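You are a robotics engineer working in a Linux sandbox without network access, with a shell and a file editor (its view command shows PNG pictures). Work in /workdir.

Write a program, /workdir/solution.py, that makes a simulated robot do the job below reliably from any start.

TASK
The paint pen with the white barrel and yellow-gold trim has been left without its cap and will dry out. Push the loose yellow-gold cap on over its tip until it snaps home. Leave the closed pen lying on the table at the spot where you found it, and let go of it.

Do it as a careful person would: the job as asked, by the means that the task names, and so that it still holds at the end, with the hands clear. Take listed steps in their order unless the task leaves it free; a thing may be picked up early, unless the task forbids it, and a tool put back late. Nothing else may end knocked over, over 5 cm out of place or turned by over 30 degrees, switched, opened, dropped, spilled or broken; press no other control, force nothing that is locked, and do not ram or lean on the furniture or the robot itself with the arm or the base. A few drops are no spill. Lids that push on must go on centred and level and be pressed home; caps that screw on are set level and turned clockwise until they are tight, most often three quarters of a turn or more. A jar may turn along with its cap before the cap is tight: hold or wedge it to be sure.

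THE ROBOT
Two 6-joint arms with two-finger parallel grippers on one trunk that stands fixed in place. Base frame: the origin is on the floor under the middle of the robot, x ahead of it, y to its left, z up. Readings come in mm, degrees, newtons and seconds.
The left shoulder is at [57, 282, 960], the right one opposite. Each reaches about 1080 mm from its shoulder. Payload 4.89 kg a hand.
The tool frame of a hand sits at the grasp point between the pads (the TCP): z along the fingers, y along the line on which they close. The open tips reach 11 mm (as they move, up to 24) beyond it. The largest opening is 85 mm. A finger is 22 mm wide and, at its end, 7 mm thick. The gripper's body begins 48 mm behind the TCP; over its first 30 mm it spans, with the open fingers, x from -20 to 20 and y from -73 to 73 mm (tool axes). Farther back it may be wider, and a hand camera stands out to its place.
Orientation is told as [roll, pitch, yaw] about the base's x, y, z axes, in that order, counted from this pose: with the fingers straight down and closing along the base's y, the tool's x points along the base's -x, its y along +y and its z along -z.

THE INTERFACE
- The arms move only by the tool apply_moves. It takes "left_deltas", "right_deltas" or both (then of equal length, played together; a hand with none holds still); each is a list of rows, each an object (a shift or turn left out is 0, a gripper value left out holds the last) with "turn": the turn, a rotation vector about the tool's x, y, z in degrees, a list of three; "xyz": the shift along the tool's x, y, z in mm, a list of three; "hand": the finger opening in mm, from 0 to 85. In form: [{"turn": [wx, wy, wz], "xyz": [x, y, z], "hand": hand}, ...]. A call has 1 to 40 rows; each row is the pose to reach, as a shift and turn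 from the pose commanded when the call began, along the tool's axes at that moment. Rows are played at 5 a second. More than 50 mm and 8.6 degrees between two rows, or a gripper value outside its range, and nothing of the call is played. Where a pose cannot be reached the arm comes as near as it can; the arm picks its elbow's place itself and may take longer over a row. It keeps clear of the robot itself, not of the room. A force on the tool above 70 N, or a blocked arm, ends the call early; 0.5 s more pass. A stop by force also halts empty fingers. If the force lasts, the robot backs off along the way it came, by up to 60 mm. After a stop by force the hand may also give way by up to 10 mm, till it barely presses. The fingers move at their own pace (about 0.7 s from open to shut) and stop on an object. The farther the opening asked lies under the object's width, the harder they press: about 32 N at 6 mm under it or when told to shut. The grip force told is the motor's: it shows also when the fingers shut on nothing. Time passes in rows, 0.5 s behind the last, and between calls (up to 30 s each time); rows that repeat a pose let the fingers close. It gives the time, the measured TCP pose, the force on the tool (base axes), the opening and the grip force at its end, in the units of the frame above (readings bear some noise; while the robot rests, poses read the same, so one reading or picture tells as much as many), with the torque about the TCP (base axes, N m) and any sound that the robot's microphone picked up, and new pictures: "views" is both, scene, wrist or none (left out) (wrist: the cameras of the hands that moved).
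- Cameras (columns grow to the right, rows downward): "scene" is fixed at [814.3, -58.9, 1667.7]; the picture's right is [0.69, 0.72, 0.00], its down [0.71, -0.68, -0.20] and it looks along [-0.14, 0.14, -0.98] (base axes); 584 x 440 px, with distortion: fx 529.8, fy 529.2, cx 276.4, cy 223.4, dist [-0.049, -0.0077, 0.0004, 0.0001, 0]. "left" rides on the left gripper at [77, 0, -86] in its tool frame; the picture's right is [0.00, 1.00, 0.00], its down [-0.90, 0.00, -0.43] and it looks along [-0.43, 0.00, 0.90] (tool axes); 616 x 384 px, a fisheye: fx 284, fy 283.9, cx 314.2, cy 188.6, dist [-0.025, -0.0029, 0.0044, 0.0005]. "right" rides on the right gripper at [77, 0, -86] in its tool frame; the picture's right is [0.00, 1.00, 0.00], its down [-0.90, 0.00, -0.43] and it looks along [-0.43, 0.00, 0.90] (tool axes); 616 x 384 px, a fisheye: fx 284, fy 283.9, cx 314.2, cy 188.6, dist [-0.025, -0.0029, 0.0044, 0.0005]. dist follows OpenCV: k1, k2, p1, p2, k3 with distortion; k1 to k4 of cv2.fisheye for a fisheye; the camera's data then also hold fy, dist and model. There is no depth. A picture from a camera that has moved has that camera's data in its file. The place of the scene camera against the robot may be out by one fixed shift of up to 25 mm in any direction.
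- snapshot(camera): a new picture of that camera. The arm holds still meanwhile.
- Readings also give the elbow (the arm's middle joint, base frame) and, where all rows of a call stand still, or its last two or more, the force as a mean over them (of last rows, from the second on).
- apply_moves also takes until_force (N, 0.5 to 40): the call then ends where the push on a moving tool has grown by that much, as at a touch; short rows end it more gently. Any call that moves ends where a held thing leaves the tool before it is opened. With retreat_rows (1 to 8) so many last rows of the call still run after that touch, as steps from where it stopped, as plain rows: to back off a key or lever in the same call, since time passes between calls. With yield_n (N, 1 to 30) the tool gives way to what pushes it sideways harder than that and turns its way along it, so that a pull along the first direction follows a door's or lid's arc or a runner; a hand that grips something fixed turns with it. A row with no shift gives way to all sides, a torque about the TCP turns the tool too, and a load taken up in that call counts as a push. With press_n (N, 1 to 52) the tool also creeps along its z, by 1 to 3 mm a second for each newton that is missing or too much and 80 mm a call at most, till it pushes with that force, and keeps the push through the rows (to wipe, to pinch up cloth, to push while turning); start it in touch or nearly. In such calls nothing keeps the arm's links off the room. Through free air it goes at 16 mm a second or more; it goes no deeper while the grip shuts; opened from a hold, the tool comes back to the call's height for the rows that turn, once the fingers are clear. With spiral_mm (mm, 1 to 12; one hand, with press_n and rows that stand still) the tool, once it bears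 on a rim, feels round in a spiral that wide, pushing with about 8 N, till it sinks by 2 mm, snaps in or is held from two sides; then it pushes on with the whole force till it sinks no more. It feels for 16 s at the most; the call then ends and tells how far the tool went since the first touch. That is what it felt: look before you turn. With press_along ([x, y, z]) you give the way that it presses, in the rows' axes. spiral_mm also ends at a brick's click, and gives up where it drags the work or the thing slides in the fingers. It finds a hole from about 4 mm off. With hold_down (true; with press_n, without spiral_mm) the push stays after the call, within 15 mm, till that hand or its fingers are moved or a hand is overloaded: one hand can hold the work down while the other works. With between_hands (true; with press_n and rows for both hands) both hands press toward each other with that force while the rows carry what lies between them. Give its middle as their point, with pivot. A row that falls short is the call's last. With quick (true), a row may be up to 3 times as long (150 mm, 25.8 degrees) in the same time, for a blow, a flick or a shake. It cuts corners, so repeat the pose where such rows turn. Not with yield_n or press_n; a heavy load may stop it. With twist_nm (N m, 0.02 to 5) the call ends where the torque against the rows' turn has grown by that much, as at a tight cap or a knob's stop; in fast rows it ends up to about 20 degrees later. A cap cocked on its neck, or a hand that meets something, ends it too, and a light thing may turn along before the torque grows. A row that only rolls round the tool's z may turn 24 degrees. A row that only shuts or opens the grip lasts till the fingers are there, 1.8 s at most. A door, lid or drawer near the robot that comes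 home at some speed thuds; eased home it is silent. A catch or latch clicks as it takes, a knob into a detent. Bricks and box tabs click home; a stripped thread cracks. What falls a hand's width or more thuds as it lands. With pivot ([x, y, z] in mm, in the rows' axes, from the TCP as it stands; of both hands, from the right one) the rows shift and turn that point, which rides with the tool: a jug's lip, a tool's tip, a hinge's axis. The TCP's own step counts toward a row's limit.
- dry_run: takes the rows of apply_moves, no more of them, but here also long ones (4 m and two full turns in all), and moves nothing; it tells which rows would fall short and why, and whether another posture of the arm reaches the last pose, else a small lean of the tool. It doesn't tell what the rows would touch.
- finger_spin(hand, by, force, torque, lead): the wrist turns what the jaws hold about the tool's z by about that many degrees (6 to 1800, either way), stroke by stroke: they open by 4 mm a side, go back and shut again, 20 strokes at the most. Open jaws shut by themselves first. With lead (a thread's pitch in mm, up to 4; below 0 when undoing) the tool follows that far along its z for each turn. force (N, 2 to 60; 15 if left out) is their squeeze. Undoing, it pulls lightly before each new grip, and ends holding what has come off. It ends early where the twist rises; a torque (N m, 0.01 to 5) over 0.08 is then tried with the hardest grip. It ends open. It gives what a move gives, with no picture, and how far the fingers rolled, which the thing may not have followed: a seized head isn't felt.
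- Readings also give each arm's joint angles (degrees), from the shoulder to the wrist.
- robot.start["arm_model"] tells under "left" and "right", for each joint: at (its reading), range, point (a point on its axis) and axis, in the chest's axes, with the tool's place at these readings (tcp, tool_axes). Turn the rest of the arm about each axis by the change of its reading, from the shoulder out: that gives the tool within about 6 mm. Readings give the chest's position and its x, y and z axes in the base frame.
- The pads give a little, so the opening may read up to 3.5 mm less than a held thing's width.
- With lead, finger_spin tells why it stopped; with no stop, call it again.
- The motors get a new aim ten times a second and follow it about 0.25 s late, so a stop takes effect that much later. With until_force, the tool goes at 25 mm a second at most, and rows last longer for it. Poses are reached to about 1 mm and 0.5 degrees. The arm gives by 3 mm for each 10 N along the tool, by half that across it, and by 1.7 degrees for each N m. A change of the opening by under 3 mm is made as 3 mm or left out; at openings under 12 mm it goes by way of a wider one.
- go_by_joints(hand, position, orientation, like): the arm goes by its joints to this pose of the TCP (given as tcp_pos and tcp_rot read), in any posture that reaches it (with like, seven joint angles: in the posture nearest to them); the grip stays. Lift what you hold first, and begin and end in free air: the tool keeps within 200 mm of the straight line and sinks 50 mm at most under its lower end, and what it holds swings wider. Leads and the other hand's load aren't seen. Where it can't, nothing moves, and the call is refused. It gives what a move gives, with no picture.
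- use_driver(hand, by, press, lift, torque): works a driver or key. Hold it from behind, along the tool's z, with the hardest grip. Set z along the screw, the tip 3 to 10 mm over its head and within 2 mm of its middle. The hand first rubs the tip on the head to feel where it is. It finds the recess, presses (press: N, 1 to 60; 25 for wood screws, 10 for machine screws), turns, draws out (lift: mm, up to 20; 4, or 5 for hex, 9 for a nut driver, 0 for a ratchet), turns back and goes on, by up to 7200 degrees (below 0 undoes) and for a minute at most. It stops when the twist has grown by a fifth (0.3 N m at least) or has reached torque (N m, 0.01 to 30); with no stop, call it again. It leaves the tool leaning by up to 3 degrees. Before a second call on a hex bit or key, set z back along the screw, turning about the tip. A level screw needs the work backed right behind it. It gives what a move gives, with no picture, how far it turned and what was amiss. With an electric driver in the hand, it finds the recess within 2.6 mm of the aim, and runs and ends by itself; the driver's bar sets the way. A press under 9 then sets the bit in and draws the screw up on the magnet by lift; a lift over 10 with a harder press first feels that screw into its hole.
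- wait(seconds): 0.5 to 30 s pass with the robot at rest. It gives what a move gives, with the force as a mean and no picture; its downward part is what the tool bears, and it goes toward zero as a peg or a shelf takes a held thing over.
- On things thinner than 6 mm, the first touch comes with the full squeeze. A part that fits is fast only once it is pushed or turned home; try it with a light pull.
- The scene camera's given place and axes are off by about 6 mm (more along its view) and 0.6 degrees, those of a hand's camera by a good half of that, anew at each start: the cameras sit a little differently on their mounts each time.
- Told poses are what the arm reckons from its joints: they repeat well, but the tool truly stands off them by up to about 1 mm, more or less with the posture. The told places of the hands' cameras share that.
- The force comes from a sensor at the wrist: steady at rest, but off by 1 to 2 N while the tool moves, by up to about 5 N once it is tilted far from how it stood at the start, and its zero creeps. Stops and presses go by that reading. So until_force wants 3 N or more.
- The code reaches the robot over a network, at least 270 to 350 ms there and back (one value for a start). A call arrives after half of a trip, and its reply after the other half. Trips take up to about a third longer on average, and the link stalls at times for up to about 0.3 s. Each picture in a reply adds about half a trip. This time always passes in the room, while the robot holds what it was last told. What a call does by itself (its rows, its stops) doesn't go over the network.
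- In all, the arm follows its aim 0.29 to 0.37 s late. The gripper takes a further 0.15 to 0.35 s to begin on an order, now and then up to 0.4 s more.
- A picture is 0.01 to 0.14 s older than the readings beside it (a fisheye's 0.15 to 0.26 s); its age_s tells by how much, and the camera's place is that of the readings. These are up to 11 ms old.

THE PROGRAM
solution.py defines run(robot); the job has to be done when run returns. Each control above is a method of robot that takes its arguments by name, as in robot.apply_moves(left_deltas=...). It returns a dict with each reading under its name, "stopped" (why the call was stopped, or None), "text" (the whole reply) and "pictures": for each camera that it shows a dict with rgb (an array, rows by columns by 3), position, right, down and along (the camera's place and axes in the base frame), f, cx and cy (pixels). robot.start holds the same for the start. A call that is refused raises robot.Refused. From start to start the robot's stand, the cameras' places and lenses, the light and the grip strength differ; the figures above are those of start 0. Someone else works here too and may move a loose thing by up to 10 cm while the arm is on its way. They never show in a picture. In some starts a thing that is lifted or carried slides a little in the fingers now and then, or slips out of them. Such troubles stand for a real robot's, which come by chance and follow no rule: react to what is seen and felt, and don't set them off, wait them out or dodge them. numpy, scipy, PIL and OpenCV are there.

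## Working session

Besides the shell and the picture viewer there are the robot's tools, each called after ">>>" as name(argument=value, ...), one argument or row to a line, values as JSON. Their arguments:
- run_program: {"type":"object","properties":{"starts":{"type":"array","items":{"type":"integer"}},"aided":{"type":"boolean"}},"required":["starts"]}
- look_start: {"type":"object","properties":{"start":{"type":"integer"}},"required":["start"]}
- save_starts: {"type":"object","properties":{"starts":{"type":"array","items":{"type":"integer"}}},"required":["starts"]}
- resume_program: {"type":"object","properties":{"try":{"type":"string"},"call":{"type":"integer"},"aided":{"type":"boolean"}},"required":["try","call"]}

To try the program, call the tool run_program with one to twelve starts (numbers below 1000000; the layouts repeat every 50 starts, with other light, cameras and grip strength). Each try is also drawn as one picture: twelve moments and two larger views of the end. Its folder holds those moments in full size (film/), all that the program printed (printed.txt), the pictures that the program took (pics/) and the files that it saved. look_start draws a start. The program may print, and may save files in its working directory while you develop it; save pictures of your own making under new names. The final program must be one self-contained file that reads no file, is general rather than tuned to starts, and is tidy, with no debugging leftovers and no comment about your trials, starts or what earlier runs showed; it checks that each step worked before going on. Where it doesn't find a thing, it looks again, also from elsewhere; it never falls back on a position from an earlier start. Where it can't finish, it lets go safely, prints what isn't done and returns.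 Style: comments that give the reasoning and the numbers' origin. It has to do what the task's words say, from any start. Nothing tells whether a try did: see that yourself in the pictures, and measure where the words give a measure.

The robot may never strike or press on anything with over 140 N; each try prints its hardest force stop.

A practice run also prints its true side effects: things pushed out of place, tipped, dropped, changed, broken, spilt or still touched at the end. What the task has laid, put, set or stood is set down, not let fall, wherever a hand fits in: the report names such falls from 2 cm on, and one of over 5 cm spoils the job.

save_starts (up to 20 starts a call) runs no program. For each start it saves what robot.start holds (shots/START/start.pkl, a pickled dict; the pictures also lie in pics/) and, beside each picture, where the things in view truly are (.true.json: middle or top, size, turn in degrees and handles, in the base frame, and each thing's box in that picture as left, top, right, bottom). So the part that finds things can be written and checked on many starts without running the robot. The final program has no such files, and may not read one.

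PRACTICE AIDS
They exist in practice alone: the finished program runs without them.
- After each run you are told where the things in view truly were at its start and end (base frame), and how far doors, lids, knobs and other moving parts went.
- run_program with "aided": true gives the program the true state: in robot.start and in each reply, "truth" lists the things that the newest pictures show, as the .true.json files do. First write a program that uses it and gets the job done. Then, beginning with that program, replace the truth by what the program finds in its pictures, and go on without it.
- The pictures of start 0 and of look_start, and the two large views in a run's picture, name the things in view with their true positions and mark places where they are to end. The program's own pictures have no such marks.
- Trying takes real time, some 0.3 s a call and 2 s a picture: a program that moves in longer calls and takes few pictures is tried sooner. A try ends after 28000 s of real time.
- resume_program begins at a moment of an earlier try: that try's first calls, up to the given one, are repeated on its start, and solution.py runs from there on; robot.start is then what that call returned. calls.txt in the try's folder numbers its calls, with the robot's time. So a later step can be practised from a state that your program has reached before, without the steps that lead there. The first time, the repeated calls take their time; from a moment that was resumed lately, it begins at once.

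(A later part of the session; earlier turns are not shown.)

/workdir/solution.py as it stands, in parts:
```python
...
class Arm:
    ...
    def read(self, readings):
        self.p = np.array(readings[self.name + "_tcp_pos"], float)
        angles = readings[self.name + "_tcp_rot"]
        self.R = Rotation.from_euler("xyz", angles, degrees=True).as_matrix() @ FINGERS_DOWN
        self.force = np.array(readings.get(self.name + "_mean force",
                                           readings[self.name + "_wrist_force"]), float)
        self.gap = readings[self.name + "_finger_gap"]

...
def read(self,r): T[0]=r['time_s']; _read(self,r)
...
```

View /workdir/pics/chk1.png

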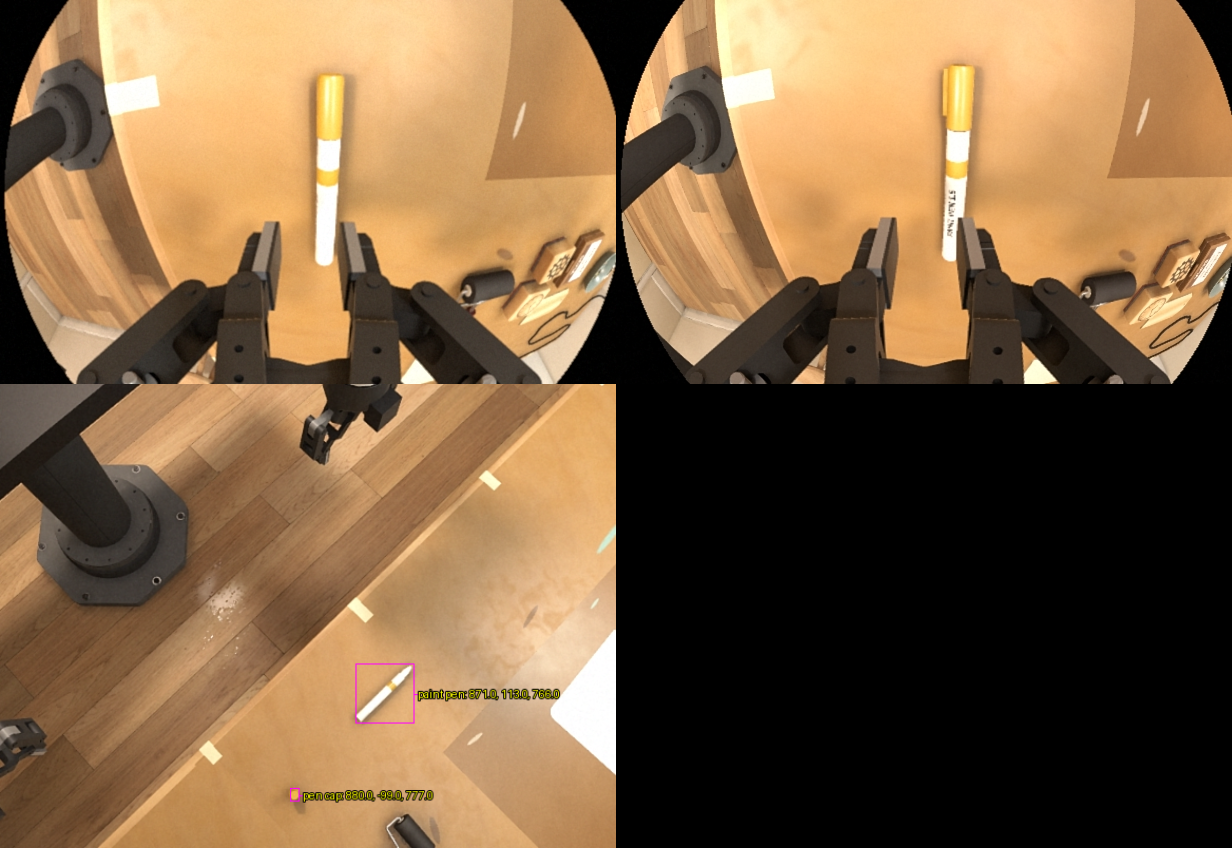

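```bash
cd /workdir/dev && cat mk.sh && ./mk.sh && cd /workdir && wc -l solution.py && python3 -c "import ast;ast.parse(open('solution.py').read())" && grep -nE "open\(|imwrite|pickle|truth|dbg|DEBUG|\.save\(" solution.py; sed -n 1,260p solution.py
```

```text
#!/bin/sh
cd /workdir/dev; cat p0_head.py p1_geom.py p3_see.py p2_plan.py p4_rig.py p5_job.py "$@" > ../solution.py; python -m py_compile ../solution.py
1391 solution.py
"""Put the loose cap on the paint pen, and leave the pen lying where it was found.

1. The scene camera shows roughly where pen and cap are; a hand camera measures the pen's spot.
2. One hand picks up the pen and the other the cap, each looking again on its way down.
3. Low over the table, both hand cameras measure the two parts. The cap is brought into line, slid
   on and pushed until it is heard to snap, and a light pull tests it.
4. Should the grips slide before that, the pen is laid down and pressed from both of its ends.
5. The pen is laid at its spot, and a last look checks its place and that the cap is flush.

The next step always follows from what is in the hands, so a part that slips out is simply found
and picked up again.

Units are mm, degrees and newtons, in the base frame. A pose is (p, R): the TCP, and the tool's
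axes as columns. Plans try a grid of poses and take the one of least cost; a cost of 1 is a
slight drawback, and what cannot be done costs infinitely much.
"""

import contextlib
import itertools
from collections import namedtuple

import cv2
import numpy as np
from scipy import ndimage
from scipy.spatial.transform import Rotation

# ---------------------------------------------------------------- geometry

UP = np.array([0.0, 0.0, 1.0])
X, Y, Z = np.eye(3)
FINGERS_DOWN = np.diag([-1.0, 1.0, -1.0])   # the tool's axes at roll = pitch = yaw = 0


class Setback(Exception):
    """A step did not work out; the job can go on from what is now in the hands."""


class Slip(Setback):
    """A load has left the fingers. That comes by chance, so the same way may be tried again."""


class GiveUp(Exception):
    """The job cannot be finished."""


def unit(v):
    v = np.asarray(v, float)
    return v / (np.linalg.norm(v, axis=-1, keepdims=True) + 1e-12)


def dot(a, b):
    return np.sum(a * b, axis=-1, keepdims=True)


def flat(v):
    """The level direction under v."""
    return unit(v * [1.0, 1.0, 0.0])


def turn(axis, degrees):
    """Rotation matrices about axis; axis and degrees may be stacks."""
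    vector = unit(axis) * np.radians(np.asarray(degrees, float))[..., None]
    return Rotation.from_rotvec(vector.reshape(-1, 3)).as_matrix().reshape(vector.shape + (3,))


def apply(R, v):
    """R times v, for stacks of either."""
    return np.einsum("...ij,...j->...i", R, v)


def angle_between(a, b):
    return np.degrees(np.arccos(np.clip(dot(unit(a), unit(b))[..., 0], -1, 1)))


def frame(z, towards_x):
    """Axes (as columns) with the given z, and x as near to towards_x as can be."""
    z = unit(z)
    x = unit(towards_x - z * dot(z, towards_x))
    return np.stack([x, np.cross(z, x), np.broadcast_to(z, x.shape)], axis=-1)


def grid(*values):
    """Every combination of the values, as one array for each."""
    return np.array(list(itertools.product(*values)), float).T


def aim_tool(in_tool, in_base, roll):
    """Tool axes that lay the tool's direction in_tool along in_base.

    At roll 0 the fingers point as steeply down as that allows (or ahead, if in_base is plumb);
    roll turns them about in_base.
    """
    fingers = apply(turn(in_base, roll), 1e-4 * X - UP)
    return frame(in_base, fingers) @ np.swapaxes(frame(in_tool, Z), -1, -2)


# ---------------------------------------------------------------- pen and cap

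# The tint of a pixel is its blue divided by its green. Shade and exposure hardly change it, and
# it sets the gold parts, the brown paper on the table and anything white or grey well apart.
GOLD, PAPER, WHITE = 0.35, 0.60, 0.95

Place = namedtuple("Place", "end axis")
Load = namedtuple("Load", "thing end axis")     # a held thing, in the tool frame


class Thing:
    """A round part, given as sections (from, to, radius at from, radius at to, tint) in mm.

    Its Place has an "end", which joins the other part (the nib's point, the middle of the cap's
    mouth), and an "axis" that points out of that end. Sections count back from the end.
    """

    def __init__(self, name, gold, sections, in_sight=np.inf):
        self.name, self.sections = name, sections
        self.gold = gold        # how far back the gold patch is that it is found by
        self.front, self.length = sections[0][0], sections[-1][1]
        self.radius = sections[-1][3]
        # Points on the edges that a camera sees: how far back, the radius, the angle round the
        # axis, the step in tint, whether it lies on a ring, and which way that ring bulges.
        edges = []
        for start, stop, r_start, r_stop, tint in sections:
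            count = int(25 * (stop - start) / self.length) + 2
            for t in (np.arange(count) + 0.5) / count:
                edges += [(start + t * (stop - start), r_start + t * (r_stop - r_start), angle,
                           tint - PAPER, 0, 0) for angle in (0, np.pi)]
        rings = [(self.front, sections[0][2], sections[0][4] - PAPER, 1),
                 (self.length, self.radius, PAPER - sections[-1][4], -1)]
        rings += [(b[0], min(a[3], b[2]), b[4] - a[4], 0)
                  for a, b in zip(sections, sections[1:]) if a[4] != b[4]]
        for back, radius, step, bulge in rings:
            edges += [(back, radius, angle, step, 1, bulge)
                      for angle in np.radians(np.linspace(35, 145, int(2 * radius)))]
        self.edges = np.array([edge for edge in edges if edge[0] <= in_sight]).T[..., None]


# The sizes are measured in close-up pictures from the hand cameras.
SEAT = 28.0             # from the nib's point to the shoulder that the cap's mouth comes up to
BAND = 52.0             # ... and to the middle of the gold band
BARREL = [(47, 57, 6.5, 6.5, GOLD), (57, 126, 6.5, 6.5, WHITE)]
PEN = Thing("pen", BAND, [(0, 6.5, 1.2, 1.5, GOLD), (6.5, 17, 3.0, 5.2, WHITE),
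                          (17, SEAT, 5.2, 5.2, WHITE), (SEAT, 47, 6.5, 6.5, WHITE)] + BARREL)
CAP = Thing("cap", 17.5, [(0, 35, 6.8, 6.8, GOLD)])


def capped_pen(gap):
    """The pen with its cap on, the cap's mouth standing so far off the shoulder."""
    mouth = SEAT - gap
    return Thing("capped pen", BAND, [(mouth - CAP.length, mouth, 6.8, 6.8, GOLD),
                                      (mouth, 47, 6.5, 6.5, WHITE)] + BARREL)


CAPPED = capped_pen(0)


def front_part(thing, length):
    """The thing as it shows when fingers hide all but so many mm behind its end."""
    return Thing(thing.name, length / 2, thing.sections, in_sight=length)


def middle(thing, place):
    return place.end - place.axis * thing.length / 2


def lying(thing, centre, axis, table):
    """The place of a thing that lies on the table under centre, pointing along the level axis."""
    return Place(np.append(centre[:2], table + thing.radius) + axis * thing.length / 2, axis)


def end_for_end(place):
    return Place(place.end - place.axis * CAP.length, -place.axis)


def stands(place):
    return abs(place.axis[2]) > 0.7


# ---------------------------------------------------------------- the arms

# Link sizes in mm, read off robot.start["arm_model"]; the arms are mirror images.
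UPPER_ARM, FOREARM, WRIST_ASIDE, WRIST_AHEAD, TOOL_LENGTH = 425.0, 392.0, 134.0, 100.0, 242.0
# The joints' ranges, less a margin. The stretched elbow (0) and the folded wrist (0 and 180)
# are singular, so they get a wider one.
JOINT_LOW = np.array([-160.0, -85.0, 9.0, -55.0, 18.0, -171.0])
JOINT_HIGH = np.array([160.0, 105.0, 155.0, 262.0, 162.0, 171.0])

FINGER_TIP = 24.0       # the nearly shut tips stand this far beyond the TCP
OPEN_TIP = 11.0         # ... and the wide open ones this far
FINGER_HALF_WIDTH = 11.0
FINGER_THICKNESS = 7.0
LENS = np.array([77.0, 0.0, -86.0])
# Balls (x, y, z, radius in the tool frame) that cover the hand as the cameras show it: fingers,
# their links, the body, the camera with its bracket, and the box opposite the camera.
HAND_BALLS = np.array([
    [0, 11, 12, 13], [0, -11, 12, 13], [0, 14, -8, 15], [0, -14, -8, 15],
    [0, 28, -25, 19], [0, -28, -25, 19], [0, 45, -48, 17], [0, -45, -48, 17],
    [0, 58, -70, 17], [0, -58, -70, 17], [0, 0, -72, 32], [0, 0, -105, 43],
    [0, 0, -145, 44], [0, 0, -190, 46], [0, 0, -250, 62],
    [84, 0, -100, 27], [55, 0, -118, 16], [-44, 0, -102, 28]], float)
FINGER_BALLS = 4        # the first so many may come down to the table


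def tip_depth(R, opening):
    """How far the lowest corner of the fingertips lies under the TCP."""
    # The fingers swing on links, so their tips draw back along an arc as they open.
    tip = FINGER_TIP - (FINGER_TIP - OPEN_TIP) * ((opening - 10) / 75) ** 2
    return (FINGER_HALF_WIDTH * np.abs(R[..., 2, 0]) - tip * R[..., 2, 2]
            + (opening / 2 + FINGER_THICKNESS) * np.abs(R[..., 2, 1]))


def least_gap(a, b):
    """The least distance between two sets of balls, each (middles, radii)."""
    distance = np.linalg.norm(a[0][..., :, None, :] - b[0][..., None, :, :], axis=-1)
    return np.min(distance - a[1][:, None] - b[1], axis=(-2, -1))


class Arm:
    """One arm: its latest readings, what it holds, and a model of it for planning.

    The model's methods take stacks of tool poses (p, R).
    """

    def __init__(self, name, readings):
        self.name = name
        self.side = 1.0 if name == "right" else -1.0
        self.shoulder = np.array([60.0, -420.0 * self.side, 960.0])   # where axes 1 and 2 cross
        self.load = None
        self.unsure = False     # of how the load sits in the fingers
        self.mount = None       # the hand camera's offset, once it is measured
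        self.read(readings)
        self.home = (self.p, self.R)

    def read(self, readings):
        self.p = np.array(readings[self.name + "_tcp_pos"], float)
        angles = readings[self.name + "_tcp_rot"]
        self.R = Rotation.from_euler("xyz", angles, degrees=True).as_matrix() @ FINGERS_DOWN
        self.force = np.array(readings.get(self.name + "_mean force",
                                           readings[self.name + "_wrist_force"]), float)
        self.gap = readings[self.name + "_finger_gap"]

    def hold(self, thing, place):
        self.load = Load(thing, self.R.T @ (place.end - self.p), self.R.T @ place.axis)

    def held_place(self):
        return Place(self.p + self.R @ self.load.end, self.R @ self.load.axis)

    def carrying(self, place, R):
        """The pose with axes R that has the load's end at the place."""
        return place.end - R @ self.load.end, R

    def joints(self, p, R):
        """The six joint angles, elbow up as at the start; NaN where the pose is out of reach."""
        wrist = p - TOOL_LENGTH * R[..., 2] - self.shoulder
        radius = np.maximum(np.hypot(wrist[..., 0], wrist[..., 1]), WRIST_ASIDE + 1)
        swing = (np.arctan2(wrist[..., 1], wrist[..., 0])
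                 - np.arcsin(self.side * WRIST_ASIDE / radius))
        # What is left of the tool's turn after the swing splits into the three wrist joints.
        M = turn(UP, -np.degrees(swing)) @ R @ FINGERS_DOWN
        pitch = np.arctan2(M[..., 0, 2], M[..., 2, 2])
        tilt = np.arcsin(np.clip(-M[..., 1, 2], -1, 1))
```

```bash
cd /workdir && sed -n 260,720p solution.py
```

```text
        tilt = np.arcsin(np.clip(-M[..., 1, 2], -1, 1))
        spin = np.arctan2(M[..., 1, 0], M[..., 1, 1])
        ahead = np.sqrt(radius ** 2 - WRIST_ASIDE ** 2) - WRIST_AHEAD * np.cos(pitch)
        above = wrist[..., 2] + WRIST_AHEAD * np.sin(pitch)
        cos = (ahead ** 2 + above ** 2 - UPPER_ARM ** 2 - FOREARM ** 2) / (2 * UPPER_ARM * FOREARM)
        elbow = np.where(np.abs(cos) < 1.03, np.arccos(np.clip(cos, -1, 1)), np.nan)
        lift = np.arctan2(ahead, above) - np.arctan2(FOREARM * np.sin(elbow),
                                                     UPPER_ARM + FOREARM * np.cos(elbow))
        return np.degrees(np.stack([self.side * swing, lift, elbow, lift + elbow - pitch,
                                    np.pi / 2 - self.side * tilt, -self.side * spin], axis=-1))

    def tool_axes(self, q):
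        return (turn(Z, self.side * q[..., 0]) @ turn(Y, q[..., 1] + q[..., 2] - q[..., 3])
                @ turn(X, self.side * (90 - q[..., 4])) @ turn(Z, -self.side * q[..., 5])
                @ FINGERS_DOWN)

    def strain(self, p, R):
        """0 well inside the joints' ranges, rising over their last 20 degrees, infinite beyond."""
        q = self.joints(p, R)
        room = np.minimum(q - JOINT_LOW, JOINT_HIGH - q)
        cost = np.sum(np.clip(1 - room / 20, 0, 1) ** 2, axis=-1)
        return np.where(np.all(room > 0, axis=-1), cost, np.inf)

    def balls(self, p, R, with_load=False):
        """Middles and radii of the balls that cover hand, wrist and forearm."""
        q = np.nan_to_num(self.joints(p, R))
        swing = turn(UP, self.side * q[..., 0])
        bend = (p - TOOL_LENGTH * R[..., 2]
                - WRIST_AHEAD * apply(swing @ turn(Y, q[..., 1] + q[..., 2] - q[..., 3]), X))
        wrist = bend - self.side * WRIST_ASIDE * swing[..., 1]
        forearm = apply(swing @ turn(Y, q[..., 1] + q[..., 2]), Z)
        links = [bend, (bend + wrist) / 2, wrist] + [wrist - d * forearm for d in (90, 180, 270)]
        hand = HAND_BALLS
        if with_load and self.load:
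            thing, end, axis = self.load
            hand = np.vstack([hand] + [[*(end - back * axis), thing.radius]
                                       for back in np.linspace(0, thing.length, 7)])
        middles = p[..., None, :] + apply(R[..., None, :, :], hand[:, :3])
        return (np.concatenate([middles, np.stack(links, axis=-2)], axis=-2),
                np.concatenate([hand[:, 3], np.full(len(links), 60.0)]))

    def lowest(self, p, R, with_load=False):
        """The z of the arm's lowest point, the fingers left out."""
        middles, radii = self.balls(p, R, with_load)
        return np.min((middles[..., 2] - radii)[..., FINGER_BALLS:], axis=-1)


# ---------------------------------------------------------------- seeing

Sighting = namedtuple("Sighting", "thing place score view")


def best_match(match, freedoms, finest):
    """The parameters q, each of spread 1, at which match(q, reach) peaks (cross-entropy method).

    Edges are first felt for from 4.5 mm away, in the end from finest, which is about a pixel.
    """
    random = np.random.default_rng(0)
    mean, spread = np.zeros(freedoms), np.eye(freedoms)
    for stage, reach in enumerate(np.maximum(4.5 * 0.75 ** np.arange(12), finest)):
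        q = random.multivariate_normal(mean, spread, 100 if stage else 500)
        best = q[np.argsort(0.002 * np.sum(q * q, axis=1) - match(q, reach))[:16]]
        spread = 0.2 * spread + 0.8 * (best - mean).T @ (best - mean) / len(best)
        mean = best.mean(axis=0)
    return mean


def shortfall(image, width):
    """How far each pixel lies under the median of the square round it; values from 0 to 1."""
    return cv2.medianBlur(np.uint8(np.clip(image, 0, 1) * 255 + 0.5), width) / 255 - image


class View:
    """One picture and the camera that took it; shift corrects the camera's told place."""

    def __init__(self, picture, shift=0.0):
        self.eye = np.array(picture["position"], float) + shift
        self.axes = np.array([picture["right"], picture["down"], picture["along"]], float)
        self.focal = np.array([picture["f"], picture.get("fy", picture["f"])], float)
        self.centre = np.array([picture["cx"], picture["cy"]], float)
        self.dist = np.array(picture.get("dist", np.zeros(5)), float)
        self.fisheye = picture.get("model") == "fisheye"
        # The 8 calms the grain in dark places.
        rgb = cv2.GaussianBlur(np.asarray(picture["rgb"], np.float32), (0, 0), 0.8) + 8
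        self.brightness = rgb.mean(axis=2)
        self.tint = rgb[..., 2] / rgb[..., 1]
        # A glint on the glossy cap adds white and hides its tint, but leaves it yellower than the
        # paper. With 1.15 of red to the blue, white and paper come out alike, and gold 0.2 less.
        yellow = shortfall((self.tint + 1.15 * rgb[..., 0] / rgb[..., 1]) / 3, 101) * 3
        glint = np.clip(yellow / 0.12 - 0.5, 0, 1) * np.clip(self.brightness / 30 - 3, 0, 1)
        self.cap_tint = self.tint + glint * (GOLD - self.tint)

    def pixels(self, points):
        x, y, z = np.moveaxis((points - self.eye) @ self.axes.T, -1, 0)
        k = self.dist
        if self.fisheye:
            r = np.hypot(x, y) + 1e-9
            off_axis = np.arctan2(r, z)
            scale = off_axis * np.polyval([k[3], k[2], k[1], k[0], 1], off_axis ** 2) / r
        else:       # the tangential terms are under half a pixel and are left out
            scale = np.polyval([k[4], k[1], k[0], 1], (x * x + y * y) / z ** 2) / z
        return np.stack([x * scale, y * scale], axis=-1) * self.focal + self.centre

    def ray(self, pixel):
        undistort = cv2.fisheye.undistortPoints if self.fisheye else cv2.undistortPoints
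        bent = (pixel - self.centre) / self.focal
        x, y = undistort(bent[None, None], np.eye(3), self.dist)[0, 0]
        return unit(np.array([x, y, 1.0]) @ self.axes)

    def sample(self, image, points):
        u, v = np.moveaxis(self.pixels(points), -1, 0)
        return ndimage.map_coordinates(image, [v, u], order=1, mode="nearest")

    def mount_error(self, arm):
        """How far this hand camera truly stands off its told place, in the tool frame.

        The dark faces of the wide open finger pads, 22 by 37 mm, are at known places. Each is
        bounded by something brighter at its tip and along both sides.
        """
        points, across = [], []
        for side, t in itertools.product((-1, 1), np.linspace(0, 1, 8)):
            y = side * arm.gap / 2
            for point, along, outward in (((18 * t - 9, y, OPEN_TIP), X, Z),
                                          ((-FINGER_HALF_WIDTH, y, 8 - 30 * t), Z, -X),
                                          ((FINGER_HALF_WIDTH, y + side, 8 - 30 * t), Z, X)):
                normal = unit(np.cross(along, point - LENS))
                points.append(point)
                across.append(normal * np.sign(normal @ outward))

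        def match(q, reach):
            inner, outer = (self.sample(self.brightness, arm.p + (
                points - 4 * q[:, None] + way * np.array(across)) @ arm.R.T)
                for way in (-reach / 2, reach / 2))
            return np.tanh(np.log(outer / inner)).mean(axis=-1)

        q = best_match(match, 3, 1.2)
        return 4 * q, match(q[None], 2)[0]

    def outline(self, thing, place):
        """The thing's edge points as seen from here, and the directions across those edges."""
        back, radius, angle, _, on_ring, bulge = thing.edges
        axis = place.axis[..., None, :]
        centre = place.end[..., None, :] - back * axis
        sight = unit(centre - self.eye)
        side = unit(np.cross(sight, axis))
        ahead = np.cross(side, sight)
        # A ring shows as half an ellipse: at an end the outer half, elsewhere the near one.
        squash = dot(sight, axis)
        squash = np.where(bulge == 0, squash, bulge * np.abs(squash))
        points = centre + radius * (np.cos(angle) * side + squash * np.sin(angle) * ahead)
        across = np.where(on_ring, squash, 1) * np.cos(angle) * side + np.sin(angle) * ahead
        return points, unit(across)

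    def edge_match(self, thing, place, reach):
        """For each edge point, up to 1 where the tint steps as it should within +-reach mm."""
        points, across = self.outline(thing, place)
        tint = self.cap_tint if thing.name == CAP.name else self.tint
        inner, outer = (self.sample(tint, points + way * across) for way in (-reach, reach))
        return np.tanh(1.2 * (inner - outer) / thing.edges[3, :, 0])

    def refine(self, thing, place, shifts, turns):
        """The best matching place near the given one.

        The rows of shifts (mm) and turns (rotation vectors in degrees) are the spreads to search.
        """
        pivot = place.end - place.axis * thing.gold
        pixel = np.linalg.norm(pivot - self.eye) / self.focal[0]

        def placed(q):
            R = Rotation.from_rotvec(q[..., len(shifts):] @ turns, degrees=True).as_matrix()
            return Place(pivot + q[..., :len(shifts)] @ shifts + apply(R, place.end - pivot),
                         apply(R, place.axis))

        def match(q, reach):
            return self.edge_match(thing, placed(q), reach).mean(axis=-1)

        q = best_match(match, len(shifts) + len(turns), max(1.2 * pixel, 0.95))
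        return Sighting(thing, placed(q), match(q, max(2.4 * pixel, 1.2)), self)

    def gold_spots(self, thing):
        """Directions of the blobs that are more golden than what lies round them."""
        depth = shortfall(self.tint, 61)
        if thing is CAP:        # with its glints and without: overexposed paper can pass for one
            depths = [depth, shortfall(self.cap_tint, 61)]
        else:
            # From afar the band blurs into the white on both sides and is no less blue than the
            # paper, so small gaps in white count too.
            gaps = cv2.morphologyEx(self.tint, cv2.MORPH_BLACKHAT, np.ones((9, 9)))
            depths = [np.maximum(depth, gaps / 2)]
        for depth in depths:
            labels, count = ndimage.label((depth > 0.08) & (self.brightness > 45))
            index = np.arange(1, count + 1)
            mass = ndimage.sum(depth, labels, index)
            index = index[np.argsort(-mass)[:min(60, np.sum(mass > 0.4))]]
            for v, u in ndimage.center_of_mass(depth, labels, index):
                yield self.ray(np.array([u, v]))

    def gold_on_paper(self, place):
        """Whether a supposed cap is less blue than a ring round it, and that is plain paper."""
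        centre = middle(CAP, place)
        outward = apply(frame(centre - self.eye, Y), apply(turn(Z, np.arange(0, 360, 10)), X))
        halves = np.tanh(30 * dot(outward, place.axis)) * place.axis * CAP.length / 2
        ring = centre + halves + outward * (CAP.radius + 5)
        tint, light = self.sample(self.tint, ring), self.sample(self.brightness, ring)
        tint = tint[light > 0.45 * np.median(light)]        # the dark fingers may be near
        usual = np.median(tint)
        inside = np.percentile(self.sample(self.tint, centre + 0.6 * halves + 3.5 * outward), 25)
        return (inside < usual - 0.08 and abs(usual - PAPER) < 0.25
                and np.mean(np.abs(tint - usual) < 0.1) > 0.75)

    def is_mouth(self, place):
        """Whether the cap's end that faces the camera is the open one.

        From side to side the flat top is evenly lit, to 2 %; the bore varies by 10 % and more.
        """
        across = np.linspace(-4.5, 4.5, 19)
        side = unit(np.cross(place.end - self.eye, place.axis))
        light = np.log(self.sample(self.brightness, place.end + across[:, None] * side))
        return np.std(light - np.polyval(np.polyfit(across, light, 1), across)) > 0.05

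    def tint_along(self, place, backs):
        """The tint on the pen's near side, so far behind the nib."""
        sight = place.end - self.eye
        near = -unit(sight - place.axis * (sight @ place.axis))
        side = np.cross(near, place.axis)
        line = place.end - np.asarray(backs)[:, None] * place.axis
        # A glint makes gold look white, but never on both flanks at once.
        return np.min([self.sample(self.tint, line + 5.6 * near + 3.2 * way * side)
                       for way in (-1, 1)], axis=0)

    def wears_cap(self, place):
        """Whether the pen's neck looks more like its band than like its barrel."""
        neck, band, barrel = self.tint_along(place, [16, BAND, 40])
        return neck - band < barrel - neck

    def cap_gap(self, place):
        """How far the cap's mouth stands off the pen's shoulder, in mm.

        It is measured against the band's rear edge: both go from gold to white, so blur shifts
        them alike.
        """
        def edge(about, width):
            backs = about + np.arange(-width, width, 0.1)
            rise = self.tint_along(place, backs + 0.7) - self.tint_along(place, backs - 0.7)
            return np.average(backs, weights=np.clip(rise - rise.max() / 2, 1e-9, None))

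        return (edge(BAND + 5, 4) - BAND - 5) - (edge(SEAT - 3, 8) - SEAT)

    def find(self, thing, table, doubt=0.0, near=None, earlier=()):
        """The cap, or the pen with or without it, as it is seen on the table; or None.

        Each gold blob is tried as the cap or as the pen's band, turned every way. With doubt (mm),
        the table's height is sought too: it shows in how large the thing looks. From a slant a
        standing cap looks like one that lies pointing away; earlier views from elsewhere decide.
        """
        shapes = [CAP] if thing is CAP else [PEN, CAPPED]
        heading, lift = grid(range(0, 360, 5), (-doubt, 0, doubt) if doubt > 10 else [0])
        axis, height = apply(turn(UP, heading), X), table + lift + thing.radius
        if thing is CAP:        # it may also stand, mouth down
            axis, height = np.vstack([axis, -UP]), np.append(height, table + CAP.gold)

        def astray(point):
            return 0.0 if near is None else np.linalg.norm((point - near)[:2])

        guesses = []
        for ray, shape in itertools.product(self.gold_spots(thing), shapes):
            blob = self.eye + ray * ((height - self.eye[2]) / min(ray[2], -1e-3))[:, None]
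            if ray[2] > -0.2 or astray(blob[0]) > 220:      # too slanted or too far to be judged
                continue
            end = blob + axis * shape.gold
            score = self.edge_match(shape, Place(end, axis), 3.5).mean(axis=-1)
            for k in [np.argmax(score[:len(heading)]), *range(len(heading), len(score))]:
                if thing is not CAP or self.gold_on_paper(Place(end[k], axis[k])):
                    guesses.append(Sighting(shape, Place(end[k], axis[k]), score[k], self))
        best, best_merit = None, -np.inf
        for shape, place, *_ in sorted(guesses, key=lambda guess: -guess.score)[:6]:
            sight = middle(shape, place) - self.eye
            shifts = np.array([3 * X, 3 * Y, sight / sight[2] * doubt / 2])
            seen = self.refine(shape, place, shifts, 4 * UP[None])
            # In full sight the pen matches by 0.5 to 0.75 and the cap by 0.65 to 0.95. Right where
            # a thing is expected, less will do: the fingers may hide some of it.
            off = astray(middle(shape, seen.place))
            enough = (0.62 if thing is CAP else 0.45) - 0.12 * (near is not None and off < 25)
            merit = seen.score - off / 500 + sum(
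                view.edge_match(shape, seen.place, 3).mean() for view in earlier)
            if seen.score > enough and merit > best_merit:
                best, best_merit = seen, merit
        if best is None or thing is CAP:
            return best
        return best._replace(thing=CAPPED if self.wears_cap(best.place) else PEN)


def triangulate(views, parts, place):
    """The place of a held thing from a guess and two views, each with the part that it shows.

    Each view tells the plane through its camera and the thing's axis, and the ray to the end.
    """
    for mm, degrees in ((5, 7), (1.5, 3)):
        turns = degrees * frame(place.axis, UP + X).T[:2]
        fits = [view.refine(part, place, mm * np.eye(3), turns) for view, part in zip(views, parts)]
        rays = [unit(fit.place.end - view.eye) for fit, view in zip(fits, views)]
        axis = unit(np.cross(*[np.cross(ray, fit.place.axis) for ray, fit in zip(rays, fits)]))
        off_ray = [np.eye(3) - np.outer(ray, ray) for ray in rays]
        end = np.linalg.solve(sum(off_ray), sum(M @ view.eye for M, view in zip(off_ray, views)))
        place = Place(end, axis * np.sign(axis @ place.axis))
    return place, min(fit.score for fit in fits)


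# ---------------------------------------------------------------- planning

Grasp = namedtuple("Grasp", "p R opening place cost handy swivels")     # place: once gripped
Press = namedtuple("Press", "cost ends")
WIDE, AJAR = 85.0, 32.0     # openings: out of the camera's way, and round the pen or the cap
PEN_PINCH = 66.0        # behind the nib: about the pen's middle, and the band stays in sight
CAP_PINCH = 26.0        # behind the mouth: about 12 mm of the cap stay in sight
STANDING_DEPTH = 14.0   # a standing cap is held this far beyond the TCP, well inside the pads
EASY_REACH = 970.0      # from the shoulder; so far out, a thing can be taken however it lies


def cheapest(cost):
    best = np.argmin(cost)
    return best if np.isfinite(cost[best]) else None


def plan_vantage(arm, point, back, height, directions=None):
    """A pose whose camera looks down on the point from about so far back and so high, or None.

    It looks roughly along one of the level directions, or else away from the shoulder.
    """
    directions = [flat(point - arm.shoulder)] if directions is None else directions
    which, swing, farther, short = grid(range(len(directions)), (-25, 0, 25), range(0, 301, 30),
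                                        (14, 4))
    outward = apply(turn(UP, swing), np.array(directions)[which.astype(int)])
    sight = (back + farther)[:, None] * outward - height * UP
    # The camera looks 25 degrees past the fingers. With these a few degrees short of the point,
    # it lies in the picture's free upper half.
    R = frame(apply(turn(np.cross(UP, outward), short), sight), -outward)
    p = point - sight - apply(R, LENS)
    best = cheapest(farther / 40 + np.abs(swing) / 50 - short / 10 + 2 * arm.strain(p, R)
                    + np.nansum(np.abs(arm.joints(p, R) - arm.joints(arm.p, arm.R)), axis=-1) / 400)
    return None if best is None else (p[best], R[best])


def plan_grasp(arm, thing, place, table):
    """The best grasp that the arm reaches, or None; a "handy" one serves for the next step.

    The fingers close across the thing. "lean" is the angle from the fingers' direction to the
    thing's axis, towards the hand camera; "roll" turns the hand about the thing's axis. The
    things lie near the end of the arms' reach, so the hand often has to lean outward. Where that
    would be across the thing, the hand comes down askew, and the closing fingers swivel it.
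    """
    if stands(place):
        lean, roll, skew = grid(range(20, 61, 5), range(-60, 61, 10), [0])
        cost = np.abs(lean - 35) / 30 + np.abs(roll) / 120
        handy = np.ones(len(lean), bool)
        opening = np.full(len(lean), AJAR)
    else:
        most = 30 if thing is CAP else 45       # beyond, the short cap jams corner to corner
        lean, roll, skew = grid([*range(30, 140, 5), *range(-135, -25, 15)],
                                np.arange(-17.5, 18, 2.5), range(-most, most + 1, 15))
        handy = (lean >= 55) & (lean <= 110)
        opening = 9 + 2 * (thing.radius / np.cos(np.radians(skew))
                           + FINGER_HALF_WIDTH * np.abs(np.tan(np.radians(skew))))
        # Rolled, one open fingertip is higher than the other by so many mm. Above the thing's
        # radius, the grip gets so shallow that it squeezes the thing out.
        uneven = opening * np.abs(np.sin(np.radians(roll)))
        cost = ((uneven / 3.8) ** 2 + ((np.abs(lean) - 90) / 22) ** 2 + np.abs(skew) / 14
                + 6 * ~handy + np.where(uneven > thing.radius, np.inf, 0))
    in_tool, axis = apply(turn(Y, lean), Z), apply(turn(UP, skew), place.axis)
    R = aim_tool(in_tool, axis, roll)
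    swivels = np.abs(skew) > 15     # the fingers may jam short of that, and must take it anew
    back = (np.where(handy & ~swivels, CAP_PINCH, CAP.length / 2) if thing is CAP
            else np.full(len(lean), PEN_PINCH))
    pinch = place.end - back[:, None] * place.axis
    if stands(place):
        depth = np.full(len(lean), STANDING_DEPTH)
    else:
        depth = (table + 0.7 + tip_depth(R, 2 * thing.radius) - pinch[:, 2]) / -R[:, 2, 2]
    p = pinch - depth[:, None] * R[..., 2]
    cost = cost + 2 * swivels + 2 * np.maximum(arm.strain(p, R), arm.strain(p + 25 * UP, R))
    k = cheapest(np.where(arm.lowest(p, R) > table + 4, cost, np.inf))
    if k is None:
        return None
    gripped = Place(pinch[k] + back[k] * axis[k], axis[k])
    return Grasp(p[k], R[k], opening[k], gripped, cost[k], handy[k], swivels[k])


def plan_laying(arm, place, table):
    """The pose that has the arm's load lying at the place, or None."""
    roll = np.arange(-40, 41, 2.5)
    R = aim_tool(arm.load.axis, place.axis + np.zeros((len(roll), 3)), roll)
    p = place.end - apply(R, arm.load.end)
    cost = (roll / 10) ** 2 + 2 * np.maximum(arm.strain(p, R), arm.strain(p + 20 * UP, R))
    best = cheapest(np.where(arm.lowest(p, R) > table, cost, np.inf))
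    return None if best is None else (p[best], R[best])


def plan_join(pen_arm, cap_arm, work_spot):
    """How to hold the parts for joining: (the pen's Place, pen hand's R, cap hand's R), or None.

    It is done low over the table and not much nearer its edge than the things lay, so that a part
    that slips out stays on it and in reach. The nib points up a little, so that a loose cap stays
    on. The hands are rolled against each other about the pen: their cameras then see the joint
    from two sides, and against the plain table top.
    """
    heading, height, nearer, aside = grid(range(-180, 180, 15), (40, 46, 55, 80),
                                          range(-40, 61, 20), (-50, 0, 50))
    axis = apply(turn(UP, heading) @ turn(Y, -8), X)[:, None]
    nib = (work_spot + np.stack([-nearer, aside, height], axis=-1))[:, None] + SEAT * axis
    rolls = np.arange(-90.0, 91.0, 15.0)

    def rate(arm, direction, stations):
        centre = nib + stations[0] * axis - direction * arm.load.thing.length / 2
        R = aim_tool(arm.load.axis, direction + np.zeros((len(rolls), 3)), rolls)
        p = nib - apply(R, arm.load.end)
        sight = nib - p - apply(R, LENS)
        cost = (2 * np.max([arm.strain(p + d * axis, R) for d in stations], axis=0)
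                + np.clip(angle_between(sight, -UP) - 35, 0, None) / 15
                + np.clip(np.linalg.norm(centre - arm.shoulder, axis=-1) - EASY_REACH, 0, None) / 30
                + np.clip(work_spot[0] - 20 - centre[..., 0], 0, None) / 20
                + np.nansum(np.abs(arm.joints(p, R) - arm.joints(arm.p, arm.R)), axis=-1) / 600)
        cost[arm.lowest(p, R) < work_spot[2] + 20] = np.inf
        return p, R, cost, np.cross(sight, axis)

    # The stations along the pen cover the approach, and the way that both arms give in the push.
    pen_p, pen_R, pen_cost, pen_plane = rate(pen_arm, axis, (10, -20))
    cap_p, cap_R, cap_cost, cap_plane = rate(cap_arm, -axis, (35, -SEAT - 40))
    crossing = angle_between(pen_plane[:, :, None], cap_plane[:, None, :])
    cost = (pen_cost[:, :, None] + cap_cost[:, None, :]
            + np.clip(np.abs(crossing - 90) - 15, 0, None) / 10
            + (height / 15 + np.abs(aside) / 100)[:, None, None])
    cost[np.abs(crossing - 90) > 45] = np.inf
    k, i, j = np.unravel_index(np.argsort(cost, axis=None)[:2000], cost.shape)
    seated = cap_arm.balls(cap_p[k, j] - (SEAT + 8) * axis[k, 0], cap_R[k, j])
    clear = least_gap(pen_arm.balls(pen_p[k, i], pen_R[k, i]), seated) > 10
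    best = cheapest(np.where(clear, cost[k, i, j], np.inf))
    if best is None:
        return None
    k, i, j = k[best], i[best], j[best]
    return Place(nib[k, 0], axis[k, 0]), pen_R[k, i], cap_R[k, j]


def plan_press(arms, place, table):
    """How to press the lying pen end to end between the shut fingers of both hands, or None.

    Gives the cost and, for the butt and then for the cap's top, the arm, its pose (p, R) at the
    touch and the way that it presses. The hands lean away from each other. That keeps them apart,
    and lifts the fingertips' inner edge to the height of the pen's axis.
    """
    lean, roll = grid((-85, -80, -75, -70, 70, 75, 80, 85), range(-30, 31, 5))
    edge = FINGER_TIP * Z + FINGER_HALF_WIDTH * np.sign(lean)[:, None] * X
    ends, costs = [], []
    for back, inward in ((CAPPED.length, place.axis), (CAPPED.front, -place.axis)):
        arm = max(arms, key=lambda arm: arm.side * inward[1])
        R = aim_tool(apply(turn(Y, lean), Z), inward + np.zeros_like(edge), roll)
        p = place.end - back * place.axis - apply(R, edge)
        off_axis = table + 1 + tip_depth(R, 0) - p[:, 2]
        p = p + off_axis[:, None] * UP
        strain = np.max([arm.strain(p + d * inward + up * UP, R)
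                         for d, up in ((-25, 30), (35, 0))], axis=0)
        ends.append((arm, p, R, inward))
```

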